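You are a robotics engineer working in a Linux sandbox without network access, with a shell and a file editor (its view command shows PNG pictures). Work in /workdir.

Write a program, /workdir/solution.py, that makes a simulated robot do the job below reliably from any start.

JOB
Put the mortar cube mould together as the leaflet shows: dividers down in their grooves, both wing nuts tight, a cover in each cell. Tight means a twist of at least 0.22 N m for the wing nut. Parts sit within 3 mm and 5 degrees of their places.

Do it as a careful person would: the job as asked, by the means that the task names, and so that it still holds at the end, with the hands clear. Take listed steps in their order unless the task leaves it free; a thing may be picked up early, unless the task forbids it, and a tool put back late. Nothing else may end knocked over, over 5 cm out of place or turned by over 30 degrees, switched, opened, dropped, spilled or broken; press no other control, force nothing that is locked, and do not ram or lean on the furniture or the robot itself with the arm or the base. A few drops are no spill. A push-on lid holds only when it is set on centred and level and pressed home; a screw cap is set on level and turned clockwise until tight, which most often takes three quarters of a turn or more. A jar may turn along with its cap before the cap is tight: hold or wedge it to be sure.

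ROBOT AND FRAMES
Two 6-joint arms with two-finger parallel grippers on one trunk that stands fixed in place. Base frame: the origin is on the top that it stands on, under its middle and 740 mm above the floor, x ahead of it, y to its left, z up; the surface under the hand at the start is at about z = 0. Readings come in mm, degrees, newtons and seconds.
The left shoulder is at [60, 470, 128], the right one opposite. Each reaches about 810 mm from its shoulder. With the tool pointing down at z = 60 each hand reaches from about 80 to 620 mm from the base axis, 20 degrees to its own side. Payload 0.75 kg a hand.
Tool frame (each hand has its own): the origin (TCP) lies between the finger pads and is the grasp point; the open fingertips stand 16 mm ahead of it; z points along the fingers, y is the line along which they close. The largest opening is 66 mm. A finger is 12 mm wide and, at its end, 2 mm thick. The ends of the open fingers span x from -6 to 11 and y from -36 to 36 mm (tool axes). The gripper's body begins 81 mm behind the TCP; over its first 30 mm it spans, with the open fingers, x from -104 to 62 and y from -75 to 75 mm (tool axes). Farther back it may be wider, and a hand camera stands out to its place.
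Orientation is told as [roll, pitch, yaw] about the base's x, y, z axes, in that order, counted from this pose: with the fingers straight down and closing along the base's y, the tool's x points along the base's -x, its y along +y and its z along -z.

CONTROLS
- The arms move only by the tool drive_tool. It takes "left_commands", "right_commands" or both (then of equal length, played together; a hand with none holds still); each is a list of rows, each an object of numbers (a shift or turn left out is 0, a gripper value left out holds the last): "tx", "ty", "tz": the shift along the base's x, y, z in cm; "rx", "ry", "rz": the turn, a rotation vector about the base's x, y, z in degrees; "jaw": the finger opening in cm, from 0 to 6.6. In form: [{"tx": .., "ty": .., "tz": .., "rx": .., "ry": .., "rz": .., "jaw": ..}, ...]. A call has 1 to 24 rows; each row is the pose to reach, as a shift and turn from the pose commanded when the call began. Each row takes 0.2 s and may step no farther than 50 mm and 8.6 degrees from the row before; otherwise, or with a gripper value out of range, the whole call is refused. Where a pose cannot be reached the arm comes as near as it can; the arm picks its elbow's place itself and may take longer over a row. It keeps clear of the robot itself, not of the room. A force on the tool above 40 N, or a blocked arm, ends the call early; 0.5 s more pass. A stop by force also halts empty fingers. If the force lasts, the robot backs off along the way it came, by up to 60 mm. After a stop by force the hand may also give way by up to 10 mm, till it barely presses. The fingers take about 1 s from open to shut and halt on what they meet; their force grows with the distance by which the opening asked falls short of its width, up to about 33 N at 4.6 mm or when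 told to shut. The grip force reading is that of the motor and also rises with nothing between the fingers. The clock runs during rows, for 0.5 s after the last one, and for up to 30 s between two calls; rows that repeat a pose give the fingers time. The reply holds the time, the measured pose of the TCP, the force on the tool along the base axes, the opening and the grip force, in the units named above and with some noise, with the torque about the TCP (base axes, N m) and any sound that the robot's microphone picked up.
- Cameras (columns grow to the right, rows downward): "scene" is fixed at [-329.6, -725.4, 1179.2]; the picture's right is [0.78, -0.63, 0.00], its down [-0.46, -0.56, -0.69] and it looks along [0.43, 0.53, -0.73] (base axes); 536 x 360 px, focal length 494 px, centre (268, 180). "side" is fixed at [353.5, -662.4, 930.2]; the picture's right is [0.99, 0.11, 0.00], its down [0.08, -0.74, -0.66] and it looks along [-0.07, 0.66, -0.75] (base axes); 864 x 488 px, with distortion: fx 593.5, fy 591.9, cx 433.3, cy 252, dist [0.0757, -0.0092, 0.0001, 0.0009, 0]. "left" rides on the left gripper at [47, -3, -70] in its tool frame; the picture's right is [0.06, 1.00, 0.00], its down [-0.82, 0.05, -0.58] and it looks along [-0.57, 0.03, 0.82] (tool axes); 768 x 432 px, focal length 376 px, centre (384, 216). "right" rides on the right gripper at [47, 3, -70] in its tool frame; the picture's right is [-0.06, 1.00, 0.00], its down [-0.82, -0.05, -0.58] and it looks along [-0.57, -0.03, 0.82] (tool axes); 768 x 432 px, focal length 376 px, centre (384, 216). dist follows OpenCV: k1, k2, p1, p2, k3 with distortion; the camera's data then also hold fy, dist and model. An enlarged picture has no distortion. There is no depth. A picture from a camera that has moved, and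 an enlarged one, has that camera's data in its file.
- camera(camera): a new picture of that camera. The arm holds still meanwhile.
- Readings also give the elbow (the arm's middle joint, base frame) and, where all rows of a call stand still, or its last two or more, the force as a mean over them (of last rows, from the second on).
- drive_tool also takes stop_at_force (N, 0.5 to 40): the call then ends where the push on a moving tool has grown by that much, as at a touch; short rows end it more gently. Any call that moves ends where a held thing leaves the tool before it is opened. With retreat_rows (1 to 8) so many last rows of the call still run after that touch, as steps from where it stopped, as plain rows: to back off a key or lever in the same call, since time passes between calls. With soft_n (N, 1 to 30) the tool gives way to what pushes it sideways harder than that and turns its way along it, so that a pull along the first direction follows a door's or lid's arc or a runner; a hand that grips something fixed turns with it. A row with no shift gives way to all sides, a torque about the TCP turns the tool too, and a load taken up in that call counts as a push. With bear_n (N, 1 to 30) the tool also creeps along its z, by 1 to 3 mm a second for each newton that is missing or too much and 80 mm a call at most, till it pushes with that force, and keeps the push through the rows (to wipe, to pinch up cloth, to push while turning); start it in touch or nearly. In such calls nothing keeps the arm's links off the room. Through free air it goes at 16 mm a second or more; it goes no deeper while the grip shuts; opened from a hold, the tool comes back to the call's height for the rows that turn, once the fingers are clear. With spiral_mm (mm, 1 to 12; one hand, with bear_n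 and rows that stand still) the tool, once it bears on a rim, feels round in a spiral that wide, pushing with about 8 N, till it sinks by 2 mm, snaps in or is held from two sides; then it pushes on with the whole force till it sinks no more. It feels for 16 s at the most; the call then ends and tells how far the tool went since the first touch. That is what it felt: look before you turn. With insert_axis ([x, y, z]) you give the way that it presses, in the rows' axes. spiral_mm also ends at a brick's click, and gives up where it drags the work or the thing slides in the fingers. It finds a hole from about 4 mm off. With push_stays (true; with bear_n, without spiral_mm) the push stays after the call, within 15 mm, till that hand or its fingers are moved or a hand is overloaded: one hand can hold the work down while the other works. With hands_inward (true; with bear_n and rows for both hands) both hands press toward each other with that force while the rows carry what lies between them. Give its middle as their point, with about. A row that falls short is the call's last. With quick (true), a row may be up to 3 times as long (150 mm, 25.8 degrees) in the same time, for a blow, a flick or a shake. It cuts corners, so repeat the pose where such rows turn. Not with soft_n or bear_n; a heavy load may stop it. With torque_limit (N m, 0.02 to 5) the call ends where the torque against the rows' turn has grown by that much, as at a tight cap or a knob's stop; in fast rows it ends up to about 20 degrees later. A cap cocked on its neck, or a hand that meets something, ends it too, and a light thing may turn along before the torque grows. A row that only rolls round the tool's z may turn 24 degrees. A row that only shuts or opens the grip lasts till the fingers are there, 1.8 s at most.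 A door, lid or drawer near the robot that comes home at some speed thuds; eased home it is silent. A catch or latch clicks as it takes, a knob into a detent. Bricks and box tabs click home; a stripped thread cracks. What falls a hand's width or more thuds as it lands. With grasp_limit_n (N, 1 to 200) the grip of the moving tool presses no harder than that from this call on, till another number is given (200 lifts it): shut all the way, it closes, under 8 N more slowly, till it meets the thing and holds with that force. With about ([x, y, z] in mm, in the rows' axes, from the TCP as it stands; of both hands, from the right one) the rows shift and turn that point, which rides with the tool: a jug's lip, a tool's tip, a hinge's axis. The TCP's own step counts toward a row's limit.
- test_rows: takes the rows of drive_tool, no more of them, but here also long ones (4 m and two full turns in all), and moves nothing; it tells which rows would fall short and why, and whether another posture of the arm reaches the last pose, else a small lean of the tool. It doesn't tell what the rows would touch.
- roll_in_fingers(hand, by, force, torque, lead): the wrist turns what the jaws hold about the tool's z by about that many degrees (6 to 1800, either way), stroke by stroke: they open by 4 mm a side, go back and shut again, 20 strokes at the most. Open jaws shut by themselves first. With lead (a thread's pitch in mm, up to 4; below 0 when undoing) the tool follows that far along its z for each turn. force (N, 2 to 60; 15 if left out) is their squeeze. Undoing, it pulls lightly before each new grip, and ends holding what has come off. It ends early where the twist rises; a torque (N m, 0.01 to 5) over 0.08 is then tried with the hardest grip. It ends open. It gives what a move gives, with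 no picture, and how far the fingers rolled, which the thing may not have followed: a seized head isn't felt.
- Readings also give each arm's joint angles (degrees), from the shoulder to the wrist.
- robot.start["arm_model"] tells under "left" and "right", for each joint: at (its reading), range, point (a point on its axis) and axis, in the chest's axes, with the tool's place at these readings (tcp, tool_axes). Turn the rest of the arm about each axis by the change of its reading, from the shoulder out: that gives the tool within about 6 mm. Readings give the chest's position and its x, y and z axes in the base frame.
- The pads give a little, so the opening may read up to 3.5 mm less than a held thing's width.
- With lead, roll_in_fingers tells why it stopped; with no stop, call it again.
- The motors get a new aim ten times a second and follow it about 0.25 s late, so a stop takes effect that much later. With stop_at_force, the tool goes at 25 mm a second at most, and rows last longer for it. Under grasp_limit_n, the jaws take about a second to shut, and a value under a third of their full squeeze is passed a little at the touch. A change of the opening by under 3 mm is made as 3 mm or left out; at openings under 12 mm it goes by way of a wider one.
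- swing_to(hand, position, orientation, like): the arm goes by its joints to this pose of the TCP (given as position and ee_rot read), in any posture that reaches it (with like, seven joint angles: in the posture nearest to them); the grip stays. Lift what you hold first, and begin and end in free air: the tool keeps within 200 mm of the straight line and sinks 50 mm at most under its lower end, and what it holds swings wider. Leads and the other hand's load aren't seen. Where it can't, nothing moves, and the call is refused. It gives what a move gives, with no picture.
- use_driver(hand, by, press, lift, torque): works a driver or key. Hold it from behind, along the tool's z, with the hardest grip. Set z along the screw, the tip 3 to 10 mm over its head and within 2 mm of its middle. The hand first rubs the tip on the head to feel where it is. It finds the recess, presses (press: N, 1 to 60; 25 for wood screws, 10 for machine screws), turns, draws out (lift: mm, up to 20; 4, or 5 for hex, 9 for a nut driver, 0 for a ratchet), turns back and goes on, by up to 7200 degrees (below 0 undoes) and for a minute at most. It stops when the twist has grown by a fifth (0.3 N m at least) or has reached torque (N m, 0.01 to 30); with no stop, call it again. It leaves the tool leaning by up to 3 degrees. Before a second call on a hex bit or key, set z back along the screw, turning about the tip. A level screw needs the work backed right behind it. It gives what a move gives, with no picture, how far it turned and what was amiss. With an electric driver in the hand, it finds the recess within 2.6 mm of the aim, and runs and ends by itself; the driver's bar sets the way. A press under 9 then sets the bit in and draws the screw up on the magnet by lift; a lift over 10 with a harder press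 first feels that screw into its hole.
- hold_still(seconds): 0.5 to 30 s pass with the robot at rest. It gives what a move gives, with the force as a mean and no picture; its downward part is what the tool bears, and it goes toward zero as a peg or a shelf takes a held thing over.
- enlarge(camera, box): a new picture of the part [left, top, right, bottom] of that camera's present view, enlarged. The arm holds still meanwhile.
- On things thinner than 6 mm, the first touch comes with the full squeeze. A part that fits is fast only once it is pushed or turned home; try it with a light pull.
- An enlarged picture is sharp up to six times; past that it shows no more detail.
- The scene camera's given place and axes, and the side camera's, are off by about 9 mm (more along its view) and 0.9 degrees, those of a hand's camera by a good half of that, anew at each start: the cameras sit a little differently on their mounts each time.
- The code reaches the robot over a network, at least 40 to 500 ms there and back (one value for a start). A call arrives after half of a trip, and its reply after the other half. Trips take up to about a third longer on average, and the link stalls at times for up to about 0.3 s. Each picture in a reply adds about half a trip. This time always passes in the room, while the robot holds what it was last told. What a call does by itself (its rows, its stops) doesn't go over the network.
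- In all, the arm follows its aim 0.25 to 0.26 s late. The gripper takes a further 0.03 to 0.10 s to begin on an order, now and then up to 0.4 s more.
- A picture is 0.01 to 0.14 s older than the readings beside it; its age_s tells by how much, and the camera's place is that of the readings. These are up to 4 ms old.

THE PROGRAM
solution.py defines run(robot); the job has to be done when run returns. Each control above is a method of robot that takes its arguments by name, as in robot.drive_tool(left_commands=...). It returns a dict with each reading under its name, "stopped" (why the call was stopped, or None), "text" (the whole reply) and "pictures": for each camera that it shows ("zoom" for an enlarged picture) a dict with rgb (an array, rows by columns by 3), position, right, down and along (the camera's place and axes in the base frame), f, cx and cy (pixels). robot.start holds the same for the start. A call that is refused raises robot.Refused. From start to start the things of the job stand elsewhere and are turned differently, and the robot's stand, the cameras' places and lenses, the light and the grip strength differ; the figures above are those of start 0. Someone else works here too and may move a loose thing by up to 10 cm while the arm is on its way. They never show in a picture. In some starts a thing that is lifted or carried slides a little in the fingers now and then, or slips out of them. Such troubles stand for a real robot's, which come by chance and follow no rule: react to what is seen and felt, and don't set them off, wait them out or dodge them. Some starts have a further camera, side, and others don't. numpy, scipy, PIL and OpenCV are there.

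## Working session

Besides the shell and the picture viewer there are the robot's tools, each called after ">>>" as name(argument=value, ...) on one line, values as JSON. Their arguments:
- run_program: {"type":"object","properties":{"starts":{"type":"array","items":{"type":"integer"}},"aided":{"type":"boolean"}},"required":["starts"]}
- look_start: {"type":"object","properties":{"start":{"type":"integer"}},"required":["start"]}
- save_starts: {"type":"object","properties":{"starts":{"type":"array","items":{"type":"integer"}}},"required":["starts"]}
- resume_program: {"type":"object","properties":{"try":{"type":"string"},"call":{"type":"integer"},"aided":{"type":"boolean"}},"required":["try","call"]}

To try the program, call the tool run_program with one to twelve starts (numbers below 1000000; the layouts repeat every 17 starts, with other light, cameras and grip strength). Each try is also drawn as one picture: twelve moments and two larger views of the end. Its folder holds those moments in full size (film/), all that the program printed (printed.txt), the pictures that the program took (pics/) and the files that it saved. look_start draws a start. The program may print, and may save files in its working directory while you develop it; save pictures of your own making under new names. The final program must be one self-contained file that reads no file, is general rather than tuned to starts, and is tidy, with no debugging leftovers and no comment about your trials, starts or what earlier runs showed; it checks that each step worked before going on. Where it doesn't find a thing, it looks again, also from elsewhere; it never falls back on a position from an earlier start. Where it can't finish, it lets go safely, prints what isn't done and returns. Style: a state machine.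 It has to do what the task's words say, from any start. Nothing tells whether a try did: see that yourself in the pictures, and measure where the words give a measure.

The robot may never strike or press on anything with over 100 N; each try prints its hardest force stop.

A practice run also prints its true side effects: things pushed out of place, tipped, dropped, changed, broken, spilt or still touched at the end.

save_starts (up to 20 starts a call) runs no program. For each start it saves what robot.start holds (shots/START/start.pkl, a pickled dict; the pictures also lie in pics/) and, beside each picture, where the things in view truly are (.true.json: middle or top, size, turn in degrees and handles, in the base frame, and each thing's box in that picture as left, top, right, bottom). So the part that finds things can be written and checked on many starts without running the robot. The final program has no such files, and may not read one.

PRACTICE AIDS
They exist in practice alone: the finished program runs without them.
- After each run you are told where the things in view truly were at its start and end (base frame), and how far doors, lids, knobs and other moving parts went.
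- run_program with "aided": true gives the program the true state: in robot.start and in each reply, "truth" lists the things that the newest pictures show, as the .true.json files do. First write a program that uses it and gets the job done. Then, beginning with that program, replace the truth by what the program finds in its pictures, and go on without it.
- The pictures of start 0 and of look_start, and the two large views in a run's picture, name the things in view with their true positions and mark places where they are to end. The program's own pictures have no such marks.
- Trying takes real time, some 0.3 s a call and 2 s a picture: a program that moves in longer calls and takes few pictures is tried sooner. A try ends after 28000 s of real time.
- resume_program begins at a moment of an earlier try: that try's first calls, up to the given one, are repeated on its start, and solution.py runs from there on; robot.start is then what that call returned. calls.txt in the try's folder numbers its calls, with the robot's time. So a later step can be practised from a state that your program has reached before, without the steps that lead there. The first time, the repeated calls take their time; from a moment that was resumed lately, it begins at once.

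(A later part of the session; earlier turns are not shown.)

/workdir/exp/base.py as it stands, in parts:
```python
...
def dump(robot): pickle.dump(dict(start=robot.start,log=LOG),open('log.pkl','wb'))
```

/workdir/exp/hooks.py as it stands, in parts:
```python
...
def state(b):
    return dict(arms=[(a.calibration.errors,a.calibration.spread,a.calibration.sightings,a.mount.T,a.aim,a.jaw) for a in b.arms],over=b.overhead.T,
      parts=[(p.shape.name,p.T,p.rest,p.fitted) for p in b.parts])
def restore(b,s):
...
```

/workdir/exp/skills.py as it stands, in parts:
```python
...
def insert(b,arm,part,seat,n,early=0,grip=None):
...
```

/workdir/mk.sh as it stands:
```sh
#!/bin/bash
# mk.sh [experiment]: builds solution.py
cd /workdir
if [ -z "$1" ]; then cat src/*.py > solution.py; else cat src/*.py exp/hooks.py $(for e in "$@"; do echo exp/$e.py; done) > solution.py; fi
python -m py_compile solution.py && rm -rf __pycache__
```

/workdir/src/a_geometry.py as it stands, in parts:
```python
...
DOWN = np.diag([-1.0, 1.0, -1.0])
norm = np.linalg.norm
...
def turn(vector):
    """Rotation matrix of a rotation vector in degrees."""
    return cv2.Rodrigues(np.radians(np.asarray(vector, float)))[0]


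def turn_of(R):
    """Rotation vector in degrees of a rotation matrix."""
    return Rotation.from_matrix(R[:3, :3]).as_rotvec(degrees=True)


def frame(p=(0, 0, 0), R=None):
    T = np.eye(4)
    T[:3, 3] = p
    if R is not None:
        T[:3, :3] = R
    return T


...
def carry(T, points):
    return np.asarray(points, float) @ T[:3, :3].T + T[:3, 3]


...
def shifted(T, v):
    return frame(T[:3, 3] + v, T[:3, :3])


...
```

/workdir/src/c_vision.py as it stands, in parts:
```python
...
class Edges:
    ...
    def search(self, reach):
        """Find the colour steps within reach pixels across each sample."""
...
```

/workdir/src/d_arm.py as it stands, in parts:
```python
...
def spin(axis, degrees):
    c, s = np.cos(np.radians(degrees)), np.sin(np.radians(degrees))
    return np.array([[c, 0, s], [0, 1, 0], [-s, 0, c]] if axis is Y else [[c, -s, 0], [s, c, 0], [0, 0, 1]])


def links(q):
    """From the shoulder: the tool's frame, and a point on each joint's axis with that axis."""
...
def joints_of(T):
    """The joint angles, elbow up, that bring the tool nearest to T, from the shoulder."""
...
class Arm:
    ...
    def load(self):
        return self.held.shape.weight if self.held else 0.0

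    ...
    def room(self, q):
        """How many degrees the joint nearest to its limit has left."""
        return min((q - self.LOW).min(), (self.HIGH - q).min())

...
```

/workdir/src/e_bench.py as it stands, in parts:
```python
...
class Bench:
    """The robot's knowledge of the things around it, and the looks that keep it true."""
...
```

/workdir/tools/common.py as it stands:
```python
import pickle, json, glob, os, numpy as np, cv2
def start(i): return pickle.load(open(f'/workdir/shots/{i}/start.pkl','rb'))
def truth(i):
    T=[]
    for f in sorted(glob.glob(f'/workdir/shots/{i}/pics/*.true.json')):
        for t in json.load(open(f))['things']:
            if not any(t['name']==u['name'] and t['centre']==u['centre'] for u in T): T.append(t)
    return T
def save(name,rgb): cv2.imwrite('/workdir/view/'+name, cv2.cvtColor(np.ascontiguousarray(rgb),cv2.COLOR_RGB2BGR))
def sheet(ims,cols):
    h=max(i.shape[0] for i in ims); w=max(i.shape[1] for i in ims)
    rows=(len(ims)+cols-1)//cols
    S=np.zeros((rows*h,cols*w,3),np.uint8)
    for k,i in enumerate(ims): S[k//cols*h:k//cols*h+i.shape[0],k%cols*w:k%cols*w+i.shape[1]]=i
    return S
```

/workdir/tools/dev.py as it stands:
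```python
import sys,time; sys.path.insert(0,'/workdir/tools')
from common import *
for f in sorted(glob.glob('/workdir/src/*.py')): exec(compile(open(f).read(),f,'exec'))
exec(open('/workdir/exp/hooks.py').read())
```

View /workdir/view/a.png

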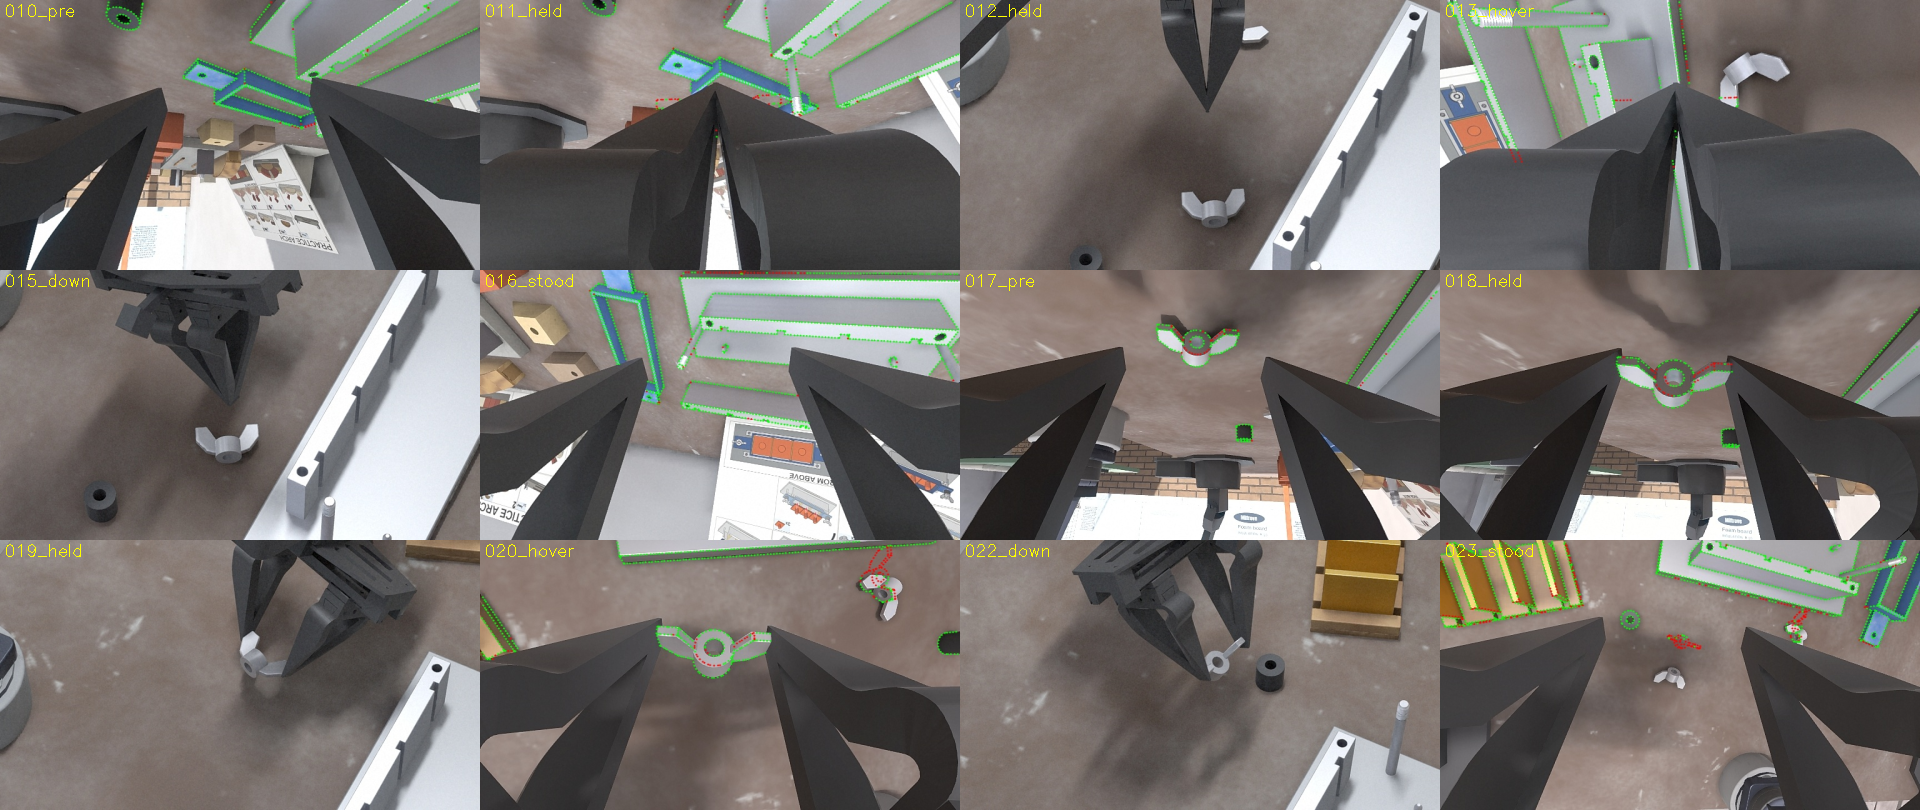

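```bash
cd /workdir
cat > exp/e8.py <<'E'
def rows_to(arm,Ts):
    a=links(arm.aim)[0]
    return [dict(zip(("tx","ty","tz","rx","ry","rz"),map(float,np.r_[(P[:3,3]-arm.shoulder-a[:3,3])/10,turn_of(P[:3,:3]@a[:3,:3].T)]))) for P in Ts]
def run(robot):
    b=Bench(robot); L=b.arms[0]; L.aim=L.q
    def test(Ts,tag):
        t=time.time(); r=robot.test_rows(left_commands=rows_to(L,Ts)); print(tag,r['text'][:420],'%.1fs'%(time.time()-t))
    for y in (300,200,100,0):
        for z in (15,100,200):
            R=spin(Z,-60)@DOWN
            test([frame((300,y,200),R)]+[frame((x,y,z),R) for x in range(260,30,-10)],(y,z))
    R=spin(Z,-60)@DOWN
    test([frame((x,y,15),R) for y in (300,250,200,150,100,50) for x in (250,100)],'zigzag')
    print(robot.start['arm_model']['left'])
E
./mk.sh e8
```

```text
(no output)
```

>>> run_program(starts=[2])

```text
start 2: the program ran to its end; ended at 3 s after 13 calls; force stops 0; side effects: none; picture: runs/013_start2/film.png
truly, at the start (base frame, mm): mould plate middle [345.0, 42.0, 49.0], turned 88.0 degrees; mould wall middle [493.0, 240.0, 25.0], turned -100.0 degrees; mould wall middle [475.0, -25.0, 25.0], turned 87.0 degrees; divider middle [231.0, 402.0, 31.0], turned -71.0 degrees; divider middle [243.0, 368.0, 31.0], turned -71.0 degrees; divider middle [255.0, 334.0, 31.0], turned -71.0 degrees; divider middle [267.0, 300.0, 31.0], turned -71.0 degrees; filling collar middle [391.0, -209.0, 10.0], turned 169.0 degrees; spacer middle [230.0, 215.0, 10.0], turned 120.0 degrees; spacer middle [186.0, -112.0, 10.0], turned -54.0 degrees; cell cover middle [403.0, 310.0, 20.0], turned 8.0 degrees; cell cover middle [269.0, 485.0, 20.0], turned -111.0 degrees; cell cover middle [448.0, 521.0, 20.0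], turned -17.0 degrees; wing nut middle [242.0, -32.0, 9.0], turned -150.0 degrees; wing nut middle [189.0, 114.0, 9.0], turned 159.0 degrees; pier brick middle [438.0, -359.0, 17.0], turned 93.0 degrees
truly, at the end (base frame, mm): mould plate middle [345.0, 42.0, 49.0], turned 88.0 degrees; mould wall middle [493.0, 240.0, 25.0], turned -100.0 degrees; mould wall middle [475.0, -25.0, 25.0], turned 87.0 degrees; divider middle [231.0, 402.0, 31.0], turned -71.0 degrees; divider middle [243.0, 368.0, 31.0], turned -71.0 degrees; divider middle [255.0, 334.0, 31.0], turned -71.0 degrees; divider middle [267.0, 300.0, 31.0], turned -71.0 degrees; filling collar middle [391.0, -209.0, 10.0], turned 169.0 degrees; spacer middle [230.0, 215.0, 10.0], turned 120.0 degrees; spacer middle [186.0, -112.0, 10.0], turned -54.0 degrees; cell cover middle [403.0, 310.0, 20.0], turned 8.0 degrees; cell cover middle [269.0, 485.0, 20.0], turned -111.0 degrees; cell cover middle [448.0, 521.0, 20.0], turned -17.0 degrees; wing nut middle [242.0, -32.0, 9.0], turned -150.0 degrees; wing nut middle [189.0, 114.0, 9.0], turned 159.0 degrees; pier brick middle [438.0, -359.0, 17.0], turned 93.0 degrees
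 would meet the robot's body; short by 4.0 mm and 0.0 degrees; no clear posture reaches the last pose from here; it does with the tool turned by [-15.0, 26.0, 0.0] degrees about the base axes) 0.1s
(100, 15) left hand would fall short: row 14, 15, 16, 17, 18, 19, 20, 21, 22, 23, 24 (row 14: the arm would meet the robot's body; short by 6.0 mm and 0.0 degrees; no clear posture reaches the last pose from here) 0.2s
(100, 100) left hand would fall short: row 14, 15, 16, 17, 18, 19, 20, 21, 22, 23, 24 (row 14: the arm would meet the robot's body; short by 7.0 mm and 0.0 degrees; no clear posture reaches the last pose from here) 0.2s
(100, 200) left hand would fall short: row 14, 15, 16, 17, 18, 19, 20, 21, 22, 23, 24 (row 14: the arm would meet the robot's body; short by 6.0 mm and 0.0 degrees; no clear posture reaches the last pose from here) 0.1s
(0, 15) left hand would fall short: row 12, 13, 14, 15, 16, 17, 18, 19, 20, 21, 22, 23, 24 (row 12: the arm would meet the robot's body; short by 10.0 mm and 0.0 degrees; no clear posture reaches the last pose from here) 0.2s
(0, 100) left hand would fall short: row 12, 13, 14, 15, 16, 17, 18, 19, 20, 21, 22, 23, 24 (row 12: the arm would meet the robot's body; short by 10.0 mm and 0.0 degrees; no clear posture reaches the last pose from here) 0.2s
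(0, 200) left hand would fall short: row 12, 13, 14, 15, 16, 17, 18, 19, 20, 21, 22, 23, 24 (row 12: the arm would meet the robot's body; short by 10.0 mm and 0.0 degrees; no clear posture reaches the last pose from here) 0.2s
zigzag left hand would fall short: row 4, 6, 8, 10, 11, 12 (row 4: the arm would meet the robot's body; short by 11.0 mm and 0.0 degrees; no clear posture reaches the last pose from here; it does with the tool turned by [-15.0, 26.0, 0.0] degrees about the base axes) 0.3s
{'at': [25.14, -14.58, 0.0, 97.05, 0.06, 98.02, 25.11], 'range': [[-175.0, 175.0], [-104.0, 70.0], [0.0, 0.0], [2.0, 178.0], [-175.0, 175.0], [-105.0, 126.0], [-175.0, 175.0]], 'point': [[60.0, 470.0, -48.0], [60.0, 470.0, 0.0], [60.0, 470.0, 0.0], [43.8, 477.6, 305.4], [223.3, 393.4, 331.6], [313.1, 351.2, 344.7], [312.2, 351.5, 239.9]], 'axis': [[0.0, 0.0, -1.0], [0.4248, 0.9053, 0.0], [0.0, 0.0, 0.0], [0.4248, 0.9053, 0.0], [-0.8975, 0.4212, -0.1311], [0.425, 0.9052, -0.0011], [0.0082, -0.0027, 1.0]], 'slides': [False, False, False, False, False, False, False], 'tcp': [311.5, 351.8, 144.9], 'tool_axes': [[-1.0, -0.0002, 0.0074], [-0.0002, 1.0, 0.0027], [-0.0074, 0.0027, -1.0]]}
```

```bash
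cd /workdir; cat runs/013_start2/printed.txt | cut -c1-200 | sed 's/left hand would fall short//; s/, 1[0-9]//g' | head -12
cat > exp/e8.py <<'E'
import re
def rows_to(arm,Ts):
    a=links(arm.aim)[0]
    return [dict(zip(("tx","ty","tz","rx","ry","rz"),map(float,np.r_[(P[:3,3]-arm.shoulder-a[:3,3])/10,turn_of(P[:3,:3]@a[:3,:3].T)]))) for P in Ts]
def run(robot):
    b=Bench(robot); L=b.arms[0]; L.aim=L.q; rng=np.random.default_rng(1); out=[]; t0=time.time()
    while len(out)<1500 and time.time()-t0<330:
        tilt=rng.choice([0,rng.uniform(0,60)],p=[.3,.7]); az=rng.uniform(0,360); R=turn(spin(Z,az)@X*tilt)@spin(Z,rng.uniform(0,360))@DOWN
        y=rng.uniform(-150,620); z=rng.choice([rng.uniform(10,130),rng.uniform(130,400)],p=[.8,.2])
        Ts=[frame((x,y,z),R) for x in np.arange(400,-30,-20)]
        qs=[joints_of(shifted(T,-L.shoulder)) for T in Ts]
        ok=[L.room(q)>0 for q in qs]
        if not any(ok): continue
        i=ok.index(True); j=(ok+[False]).index(False,i)
        if j-i<3: continue
        Ts=Ts[i:j]; lead=[shifted(links(L.q+s*(qs[i]-L.q))[0],L.shoulder) for s in (.33,.66)]
        try: text=robot.test_rows(left_commands=rows_to(L,lead+Ts))['text']
        except robot.Refused as e: print('refused',e); continue
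        out.append((Ts,text))
    pickle.dump(out,open('log.pkl','wb')); print(len(out))
E
./mk.sh e8
```

```text
(300) : row 19, 20, 21, 22, 23, 24 (row 19: the arm would meet the robot's body; short by 10.0 mm and 0.0 degrees; no clear posture reaches the last pose from here; it do
(3000) : row 19, 20, 21, 22, 23, 24 (row 19: the arm would meet the robot's body; short by 10.0 mm and 0.0 degrees; no clear posture reaches the last pose from here; it d
(300, 200) : row 19, 20, 21, 22, 23, 24 (row 19: the arm would meet the robot's body; short by 10.0 mm and 0.0 degrees; no clear posture reaches the last pose from here; it d
(200) : row 16, 20, 21, 22, 23, 24 (row 16: the arm would meet the robot's body; short by 4.0 mm and 0.0 degrees; no clear posture reaches the last pose from 
(2000) : row 16, 20, 21, 22, 23, 24 (row 16: the arm would meet the robot's body; short by 4.0 mm and 0.0 degrees; no clear posture reaches the last pose from
(200, 200) : row 16, 20, 21, 22, 23, 24 (row 16: the arm would meet the robot's body; short by 4.0 mm and 0.0 degrees; no clear posture reaches the last pose from
(100) : row 14, 20, 21, 22, 23, 24 (row 14: the arm would meet the robot's body; short by 6.0 mm and 0.0 degrees; no clear posture reaches the last po
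(1000) : row 14, 20, 21, 22, 23, 24 (row 14: the arm would meet the robot's body; short by 7.0 mm and 0.0 degrees; no clear posture reaches the last p
(100, 200) : row 14, 20, 21, 22, 23, 24 (row 14: the arm would meet the robot's body; short by 6.0 mm and 0.0 degrees; no clear posture reaches the last p
(0) : row 12, 20, 21, 22, 23, 24 (row 12: the arm would meet the robot's body; short by 10.0 mm and 0.0 degrees; no clear posture reaches the 
(00) : row 12, 20, 21, 22, 23, 24 (row 12: the arm would meet the robot's body; short by 10.0 mm and 0.0 degrees; no clear posture reaches the
(0, 200) : row 12, 20, 21, 22, 23, 24 (row 12: the arm would meet the robot's body; short by 10.0 mm and 0.0 degrees; no clear posture reaches the
```

>>> run_program(starts=[2])

```text
start 2: the program ran to its end; ended at 321 s after 1500 calls; force stops 0; side effects: none; picture: runs/014_start2/film.png
truly, at the start (base frame, mm): mould plate middle [345.0, 42.0, 49.0], turned 88.0 degrees; mould wall middle [493.0, 240.0, 25.0], turned -100.0 degrees; mould wall middle [475.0, -25.0, 25.0], turned 87.0 degrees; divider middle [231.0, 402.0, 31.0], turned -71.0 degrees; divider middle [243.0, 368.0, 31.0], turned -71.0 degrees; divider middle [255.0, 334.0, 31.0], turned -71.0 degrees; divider middle [267.0, 300.0, 31.0], turned -71.0 degrees; filling collar middle [391.0, -209.0, 10.0], turned 169.0 degrees; spacer middle [230.0, 215.0, 10.0], turned 120.0 degrees; spacer middle [186.0, -112.0, 10.0], turned -54.0 degrees; cell cover middle [403.0, 310.0, 20.0], turned 8.0 degrees; cell cover middle [269.0, 485.0, 20.0], turned -111.0 degrees; cell cover middle [448.0, 521.0, 20.0], turned -17.0 degrees; wing nut middle [242.0, -32.0, 9.0], turned -150.0 degrees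; wing nut middle [189.0, 114.0, 9.0], turned 159.0 degrees; pier brick middle [438.0, -359.0, 17.0], turned 93.0 degrees
truly, at the end (base frame, mm): mould plate middle [345.0, 42.0, 49.0], turned 88.0 degrees; mould wall middle [493.0, 240.0, 25.0], turned -100.0 degrees; mould wall middle [475.0, -25.0, 25.0], turned 87.0 degrees; divider middle [231.0, 402.0, 31.0], turned -71.0 degrees; divider middle [243.0, 368.0, 31.0], turned -71.0 degrees; divider middle [255.0, 334.0, 31.0], turned -71.0 degrees; divider middle [267.0, 300.0, 31.0], turned -71.0 degrees; filling collar middle [391.0, -209.0, 10.0], turned 169.0 degrees; spacer middle [230.0, 215.0, 10.0], turned 120.0 degrees; spacer middle [186.0, -112.0, 10.0], turned -54.0 degrees; cell cover middle [403.0, 310.0, 20.0], turned 8.0 degrees; cell cover middle [269.0, 485.0, 20.0], turned -111.0 degrees; cell cover middle [448.0, 521.0, 20.0], turned -17.0 degrees; wing nut middle [242.0, -32.0, 9.0], turned -150.0 degrees; wing nut middle [189.0, 114.0, 9.0], turned 159.0 degrees; pier brick middle [438.0, -359.0, 17.0], turned 93.0 degrees
1500
```

```bash
cd /workdir; cat > /tmp/t.py <<'E'
import sys,re; sys.path.insert(0,'/workdir/tools')
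from dev import *
import collections
D=pickle.load(open('/workdir/runs/014_start2/log.pkl','rb')); S=np.array([60,470,128.])
why=collections.Counter(); B=[]; OK=[]
for Ts,text in D:
    m=re.search(r'\(row (\d+): ([^;]*); short by ([\d.]+) mm and ([\d.]+)',text)
    if not m: why[text[:60]]+=1; OK+=[joints_of(shifted(T,-S)) for T in Ts]; continue
    k=int(m[1])-3; why[m[2]+(' early' if k<=0 else '')]+=1
    if k>0:
        OK+=[joints_of(shifted(T,-S)) for T in Ts[:k]]
        T=shifted(Ts[k],X*float(m[3])); B.append((joints_of(shifted(T,-S)),T,m[2],float(m[3]),float(m[4])))
print(why)
Q=np.array([b[0] for b in B if 'body' in b[2]]); print(np.histogram(Q[:,0],np.arange(-100,100,4)))
OK=np.array(OK); print(OK.min(0),OK.max(0))
for b in B:
    if abs(b[0][0]+76.8)>2 : print(b[0],b[1][:3,3],b[1][:3,2],b[2][-12:],b[3:])
E
python /tmp/t.py | cut -c1-170 | head -70
```

```text
Counter({"the arm would meet the robot's body": 1058, 'every row is in reach': 191, 'joint 6 at its end (1 is at the shoulder) early': 184, "the arm would meet the robot'
(array([  0,   0,   0,   0,   1, 570,  64,  10,   7,   4,   7,   4,   8,  11,   5,  13,  15,   8,  14,  11,  14,   9,  18,  17,  17,   9,  15,  11,  14,  10,  17,  12,   
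         4,   6,  13,  62,   0,   0,   0,   0,   0,   0,   0]), array([-100,  -96,  -92,  -88,  -84,  -80,  -76,  -72,  -68,  -64,  -60,  -56,  -52,  -48,  -44,  -40,  -3
         28,   32,   36,   40,   44,   48,   52,   56,   60,   64,   68,   72,   76,   80,   84,   88,   92,   96]))
[ -80.75  -78.29   26.02 -153.88   15.03 -167.99] [131.48  65.02 164.88 130.17 121.99 167.97]
[ 50.51 -21.22 153.48 -40.28  66.95 -20.43] [236.   496.71  71.14] [ 0.34 -0.52 -0.78] robot's body (16.0, 0.0)
[ -0.07 -55.98 149.77   0.    86.2  129.77] [144.   469.89 125.64] [ 0.  0. -1.] robot's body (4.0, 0.0)
[  6.55 -17.47 153.2    0.    44.27 -69.66] [235.   490.08  17.53] [ 0.  0. -1.] robot's body (15.0, 0.0)
[-38.97 -29.35 151.23  -7.42  58.79  63.81] [169.   353.48  61.75] [-0.08 -0.08 -0.99] robot's body (9.0, 0.0)
[ 65.23  14.27 126.65 -29.54  81.18  10.58] [235.   617.03  39.19] [ 0.2  -0.72 -0.66] robot's body (15.0, 0.0)
[ 11.26 -33.53 148.92   1.1   64.41 -83.59] [212.   503.76  82.68] [ 0.    0.02 -1.  ] robot's body (12.0, 0.0)
[ 12.4  -58.2  162.23   2.14  42.29 153.4 ] [233.   513.18  97.88] [ 0.54  0.14 -0.83] robot's body (13.0, 0.0)
[-18.54 -36.84 157.62   0.    59.21  -5.29] [179.   430.09  50.54] [ 0.  0. -1.] robot's body (19.0, 0.0)
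[ 49.24 -20.95 142.63  -4.06  78.33  21.23] [159.   563.64  84.68] [-0.17 -0.3  -0.94] robot's body (19.0, 0.0)
[-54.78 -35.17 150.35   0.    64.82 -35.7 ] [145.   349.62  80.2 ] [ 0.  0. -1.] robot's body (5.0, 0.0)
[ 35.98 -34.15 147.78   0.    66.37 103.39] [186.   561.47  89.73] [ 0.  0. -1.] robot's body (6.0, 0.0)
[ 20.21 -17.   144.48 -13.98  72.04 -81.1 ] [211.  476.7  66. ] [-0.22 -0.33 -0.92] robot's body (11.0, 0.0)
[ -72.91  -60.6   128.11    1.39  104.36 -119.85] [ 86.   401.36 244.26] [ 0.06 -0.13 -0.99] robot's body (6.0, 0.0)
[-46.64 -29.53 145.1   13.67  73.84  33.86] [192.   396.25  96.78] [ 0.06  0.27 -0.96] robot's body (12.0, 0.0)
[-82.02 -69.41 137.87 -23.63 101.31  52.7 ] [-11.   410.99 218.14] [-0.37 -0.2  -0.91] robot's body (9.0, 0.0)
[-23.58 -23.08 155.71  41.31  91.85  22.73] [160.   570.16 118.23] [-0.22  0.82 -0.53] robot's body (20.0, 0.0)
[ 38.76 -23.33 162.46 -66.57  28.38 156.86] [285.   538.93  42.63] [ 0.61 -0.07 -0.79] robot's body (5.0, 0.0)
[ -37.56  -28.42  156.32    0.     52.1  -158.84] [176.  380.8  36.2] [ 0.  0. -1.] robot's body (16.0, 0.0)
[ 64.84 -27.56 146.61 -27.71  89.6  106.14] [183.   513.42 120.6 ] [ 0.24 -0.58 -0.78] robot's body (23.0, 0.0)
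[ -9.07 -10.23 154.71 -62.14  56.45 -69.72] [215.   296.22  54.61] [-0.11 -0.73 -0.68] robot's body (15.0, 0.0)
[ 25.63   3.37 139.88  20.94  83.04 -91.93] [140.   586.95  53.44] [-0.76  0.03 -0.65] robot's body (20.0, 0.0)
[ 40.92 -17.77 152.76   0.    45.01  43.26] [194.   586.14  20.05] [ 0.  0. -1.] robot's body (14.0, 0.0)
[-12.03   5.95 133.85   7.98  84.72  46.35] [208.   466.69  49.93] [-0.65  0.28 -0.71] robot's body (8.0, 0.0)
[ 64.26 -47.98 108.73  -5.84 112.55  -7.99] [121.   553.33 322.14] [ 0.13  0.06 -0.99] robot's body (21.0, 0.0)
[-16.97 -31.43 159.49  20.85  51.06 -46.14] [210.   482.03  38.43] [ 0.13  0.25 -0.96] robot's body (10.0, 0.0)
[ 22.8  -10.2  148.39   3.38  50.28  59.29] [219.   546.68  12.85] [-0.15 -0.01 -0.99] robot's body (19.0, 0.0)
[ 57.96 -21.58 158.27   0.    43.31 150.96] [140.   597.85  10.88] [ 0.  0. -1.] robot's body (20.0, 0.0)
[ 22.9   -6.91 141.44  -4.49  73.49  51.46] [198.   512.02  46.72] [-0.4  -0.25 -0.88] robot's body (18.0, 0.0)
[ 61.72 -70.33 160.03  16.67  58.27  98.25] [ 85.   619.38 124.44] [ 0.04  0.58 -0.81] robot's body (5.0, 0.0)
[ 64.82 -47.8  132.75 -40.56  74.45  51.96] [251.   582.17 259.12] [ 0.71  0.03 -0.71] robot's body (11.0, 0.0)
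[ -7.7  -15.01 146.92  -3.04  67.29 153.45] [195.   441.89  44.4 ] [-0.33 -0.   -0.94] robot's body (15.0, 0.0)
[-27.93 -19.89 157.14 -18.21  41.2   58.04] [189.   355.07  14.91] [-0.05 -0.21 -0.98] robot's body (9.0, 0.0)
[-46.24 -40.9  158.22 -10.26  60.26  20.49] [124.   358.52  58.97] [-0.08 -0.14 -0.99] robot's body (4.0, 0.0)
[-31.1  -30.98 160.97 -16.33  47.09  20.45] [159.   362.23  28.14] [-0.05 -0.21 -0.98] robot's body (19.0, 0.0)
[ 64.7  -31.61 143.06 -15.49  82.63 104.55] [162.   561.97 118.02] [ 0.14 -0.32 -0.94] robot's body (22.0, 0.0)
[ 62.97 -64.48 140.66   0.   103.82 111.44] [ 81.   511.17 182.96] [ 0.  0. -1.] robot's body (21.0, 0.0)
[-58.95 -34.8  149.05   0.    65.76 -84.5 ] [138.   340.46  85.43] [ 0.  0. -1.] robot's body (18.0, 0.0)
[ -66.72  -39.77  153.24    0.     66.53 -155.5 ] [111.   351.47  77.5 ] [ 0.  0. -1.] robot's body (11.0, 0.0)
[ 47.41 -15.37 150.1   -2.23  48.95 -73.26] [185.   597.31  22.72] [-0.02 -0.07 -1.  ] robot's body (5.0, 0.0)
[-23.49 -32.08 161.63 -66.66  64.96 -73.94] [124.   261.01 113.72] [-0.24 -0.8  -0.55] robot's body (4.0, 0.0)
[-19.37 -18.52 154.23   0.    44.29 -45.39] [221.   413.39  16.94] [ 0.  0. -1.] robot's body (21.0, 0.0)
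[ -2.04  -4.03 143.31  -2.21  71.69 160.69] [191.   458.02  32.93] [-0.52 -0.02 -0.86] robot's body (11.0, 0.0)
[ -33.77  -24.49  151.42    0.     53.07 -132.46] [201.   375.71  45.74] [ 0.  0. -1.] robot's body (21.0, 0.0)
[ 63.49 -53.54 133.62   0.    99.92  87.67] [100.   550.2  206.14] [ 0.  0. -1.] robot's body (20.0, 0.0)
[-59.77 -48.97 147.13  -2.24  93.61  96.7 ] [ 88.   406.44 131.94] [-0.14  0.16 -0.98] robot's body (8.0, 0.0)
[ -30.47  -54.35  152.09    0.     82.26 -144.14] [136.   425.29 111.12] [ 0.  0. -1.] robot's body (16.0, 0.0)
[ -7.75 -24.8  151.25   0.    53.55  70.45] [228.   447.14  47.38] [ 0.  0. -1.] robot's body (8.0, 0.0)
[-19.99 -34.43 148.08   0.    66.35 -76.99] [205.   417.26  89.06] [ 0.  0. -1.] robot's body (5.0, 0.0)
[  47.49  -33.66  149.23    0.     64.42 -128.56] [164.   583.44  81.49] [ 0.  0. -1.] robot's body (4.0, 0.0)
[-74.5  -54.84 123.35 -20.86  89.96 -76.24] [ 28.   319.28 285.75] [-0.25 -0.43 -0.87] robot's body (8.0, 0.0)
[ 14.37 -19.29 152.81  -1.21  44.1  -49.62] [238.   512.59  24.74] [ 0.04 -0.   -1.  ] robot's body (18.0, 0.0)
[-67.53  19.07 132.42  -3.71  88.23  25.6 ] [ 96.   349.17  27.96] [-0.39  0.77 -0.5 ] robot's body (16.0, 0.0)
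[ -1.61 -25.51 151.9   12.36  53.95  80.21] [228.   499.87  49.75] [ 0.01  0.17 -0.98] robot's body (8.0, 0.0)
[-47.46 -34.7  147.93   0.    66.77  72.13] [164.   356.65  90.52] [ 0.  0. -1.] robot's body (4.0, 0.0)
[ -14.78  -25.47  157.4    21.62   38.33 -152.65] [253.   466.27  33.65] [ 0.25  0.17 -0.95] robot's body (13.0, 0.0)
[ 64.77 -37.16 152.9  -40.71  65.01  63.15] [232.   557.94 112.55] [ 0.57 -0.18 -0.8 ] robot's body (12.0, 0.0)
[ 16.46 -18.32 151.67   0.    46.65  57.69] [233.   521.11  25.86] [ 0.  0. -1.] robot's body (13.0, 0.0)
[ 38.09 -54.08 150.18 -10.11  83.08 -67.5 ] [155.   500.24 123.69] [ 0.12 -0.13 -0.98] robot's body (15.0, 0.0)
[ 11.65 -18.37 159.61  32.16  21.33  86.95] [266.   551.95  13.97] [ 0.3   0.26 -0.92] robot's body (6.0, 0.0)
[ -66.58  -26.74  154.32    0.     52.42 -143.04] [122.   326.88  40.05] [ 0.  0. -1.] robot's body (22.0, 0.0)
[-27.63 -14.61 150.39  -5.55  58.7   34.42] [178.   389.62  25.51] [-0.26  0.04 -0.97] robot's body (18.0, 0.0)
[  0.97 -24.54 154.28  29.42  66.18 -31.5 ] [179.   561.78  59.92] [-0.21  0.45 -0.87] robot's body (19.0, 0.0)
[ -37.99  -12.8   145.7    -4.46   61.63 -114.74] [179.   359.74  36.61] [-0.24  0.1  -0.97] robot's body (19.0, 0.0)
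[ 44.75 -44.55 151.     0.    73.55  -4.16] [145.   554.26  98.91] [ 0.  0. -1.] robot's body (5.0, 0.0)
[  5.28 -51.96 148.92   3.66  89.29 -35.08] [135.   489.74 125.32] [-0.11  0.05 -0.99] robot's body (15.0, 0.0)Traceback (most recent call last):
  File "/tmp/t.py", line 17, in <module>
    if abs(b[0][0]+76.8)>2 : print(b[0],b[1][:3,3],b[1][:3,2],b[2][-12:],b[3:])
                             ~~~~~^^^^^^^^^^^^^^^^^^^^^^^^^^^^^^^^^^^^^^^^^^^^^
BrokenPipeError: [Errno 32] Broken pipe
```

```bash
cd /workdir; cat > /tmp/t.py <<'E'
import sys,re; sys.path.insert(0,'/workdir/tools')
from dev import *
import collections
D=pickle.load(open('/workdir/runs/014_start2/log.pkl','rb')); S=np.array([60,470,128.])
why=collections.Counter(); B=[]; OK=[]
for Ts,text in D:
    m=re.search(r'\(row (\d+): ([^;]*); short by ([\d.]+) mm and ([\d.]+)',text)
    if not m: why[text[:60]]+=1; OK+=[joints_of(shifted(T,-S)) for T in Ts]; continue
    k=int(m[1])-3; why[m[2]+(' early' if k<=0 else '')]+=1
    if k>0:
        OK+=[joints_of(shifted(T,-S)) for T in Ts[:k]]
        T=shifted(Ts[k],X*float(m[3])); B.append((joints_of(shifted(T,-S)),T,m[2],float(m[3]),float(m[4])))
for k,v in why.items(): print(v,k)
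Q=np.array([b[0] for b in B if 'body' in b[2]]); OK=np.array(OK)
pickle.dump((Q,OK),open('/tmp/B.pkl','wb'))
im=np.full((900,1800,3),255,np.uint8)
for q in OK: cv2.circle(im,(int(q[0]*4+450),int(450-q[1]*5)),1,(0,170,0),-1)
for q in Q: cv2.circle(im,(int(q[0]*4+450),int(450-q[1]*5)),2,(255,0,0),-1)
for A,c,r in((OK,(0,170,0),1),(Q[(Q[:,0]>-74)&(Q[:,0]<62)],(255,0,0),2)):
    for q in A:
        T=links(q)[0]; p=carry(T,(0,0,-95)); cv2.circle(im,(int(np.hypot(*p[:2])*2+950),int(600-p[2]*2)),r,c,-1)
save('a.png',im)
for lo in range(-80,70,10):
    m=(Q[:,0]<-70)&(Q[:,1]>=lo)&(Q[:,1]<lo+10)
    if m.any(): print(lo,np.percentile(Q[m,0],[0,10,50,90,100]),m.sum())
E
python /tmp/t.py | cut -c1-170 | head -70
```

```text
1058 the arm would meet the robot's body
191 every row is in reach
184 joint 6 at its end (1 is at the shoulder) early
46 the arm would meet the robot's body early
5 joint 5 at its end (1 is at the shoulder) early
2 joint 5, 6 at its end (1 is at the shoulder) early
2 joint 4 at its end (1 is at the shoulder) early
6 the arm is stretched early
1 joint 3 at its end (1 is at the shoulder) early
2 the arm can't take that pose from this posture early
3 the arm can't take that pose from this posture
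-70 [-82.02 -78.89 -76.92 -73.19 -72.91] 10
-60 [-77.56 -77.56 -75.15 -74.62 -74.5 ] 7
-50 [-78.2  -77.67 -76.31 -74.99 -71.26] 24
-40 [-77.71 -77.41 -76.78 -75.01 -70.97] 36
-30 [-77.74 -77.27 -76.29 -75.73 -75.37] 42
-20 [-77.62 -77.27 -76.27 -75.93 -70.57] 60
-10 [-77.49 -77.22 -76.72 -76.06 -75.88] 79
0 [-77.32 -77.13 -76.62 -76.18 -76.05] 93
10 [-77.31 -77.08 -76.63 -76.32 -76.15] 100
20 [-77.17 -77.09 -76.74 -76.39 -75.07] 67
30 [-77.18 -77.02 -76.69 -76.4  -73.23] 64
40 [-77.08 -77.   -76.68 -76.48 -75.96] 37
50 [-77.09 -77.04 -76.69 -76.52 -74.49] 18
60 [-76.92 -76.92 -76.92 -76.71 -76.65] 3
```

View /workdir/view/a.png

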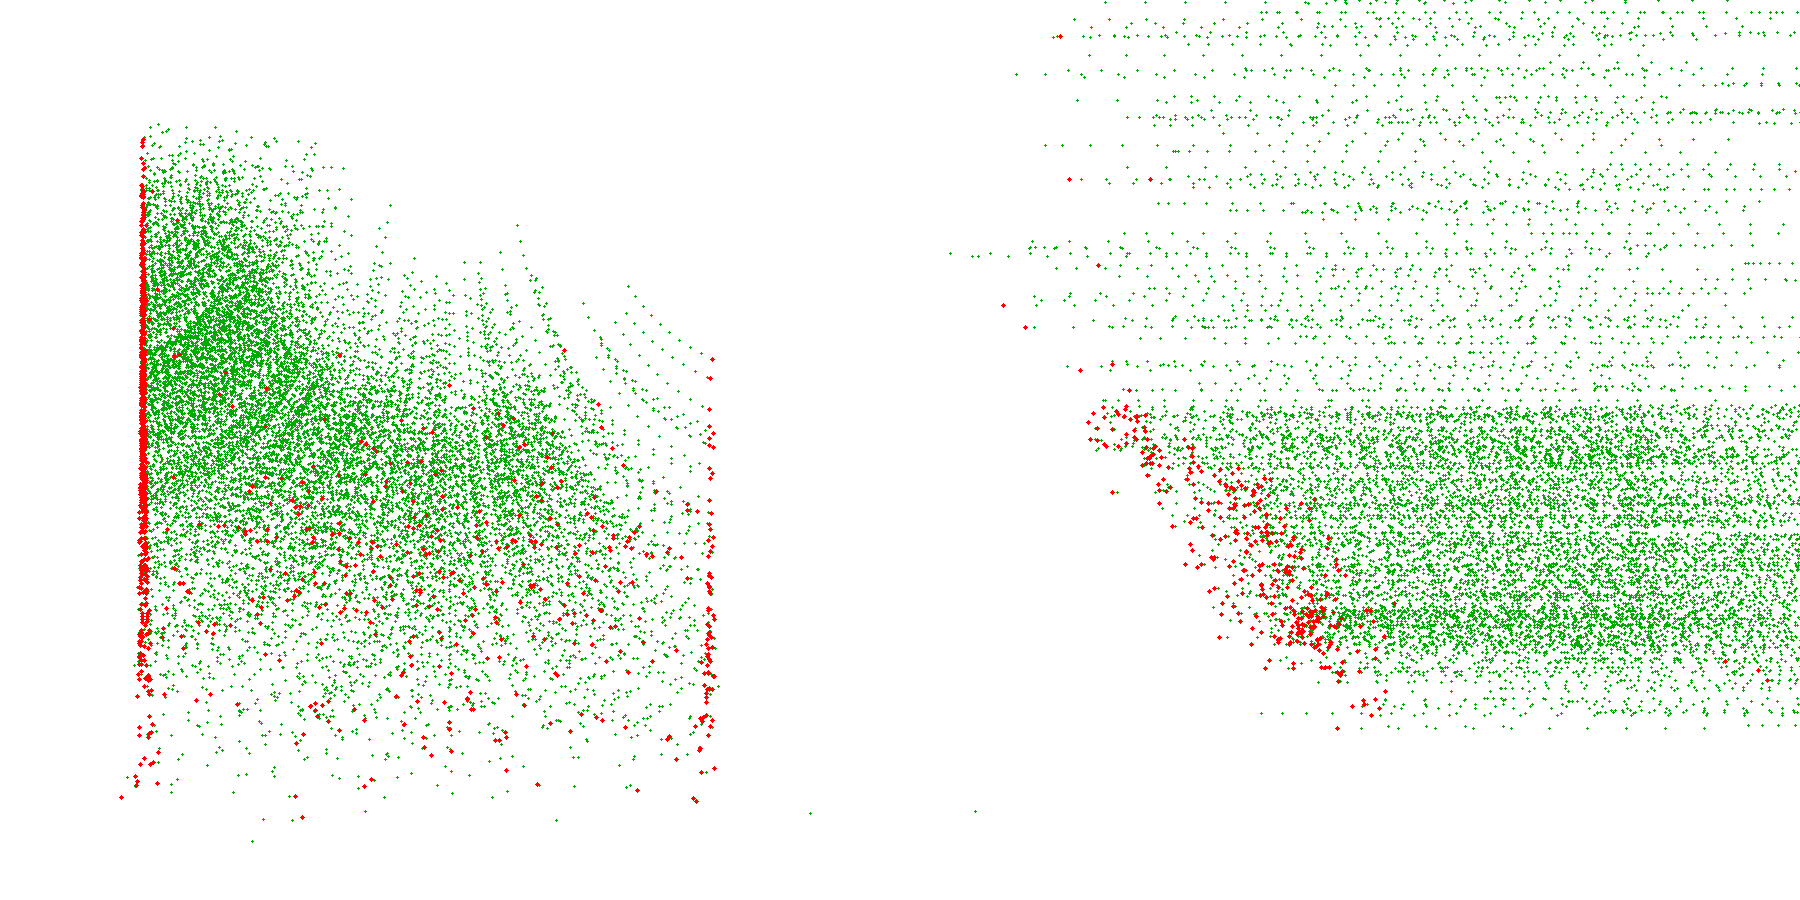

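```bash
cd /workdir; cat > exp/e8.py <<'E'
import re
def rows_to(arm,qs):
    a=links(arm.aim)[0]
    return [dict(zip(("tx","ty","tz","rx","ry","rz"),map(float,np.r_[(P[:3,3]-a[:3,3])/10,turn_of(P[:3,:3]@a[:3,:3].T)]))) for P in [links(q)[0] for q in qs]]
def run(robot):
    b=Bench(robot)
    for arm in b.arms:
        arm.aim=arm.q
        for s in (-1,1):
            for rest in ([0,100,0,80,0],[40,60,0,80,0]):
                qs=[np.r_[s*w,rest] for w in np.r_[20,40,np.arange(55,120,3)]]
                text=robot.test_rows(**{arm.name+'_commands':rows_to(arm,qs)})['text']
                m=re.search(r'\(row (\d+): ([^;]*); short by ([\d.]+) mm and ([\d.]+)',text)
                q=qs[int(m[1])-1]; print(arm.name,'%.1f'%(q[0]-s*np.degrees(float(m[3])/norm(links(q)[0][:2,3]))),m[2][-12:],end='; ')
    print()
E
./mk.sh e8
```

```text
(no output)
```

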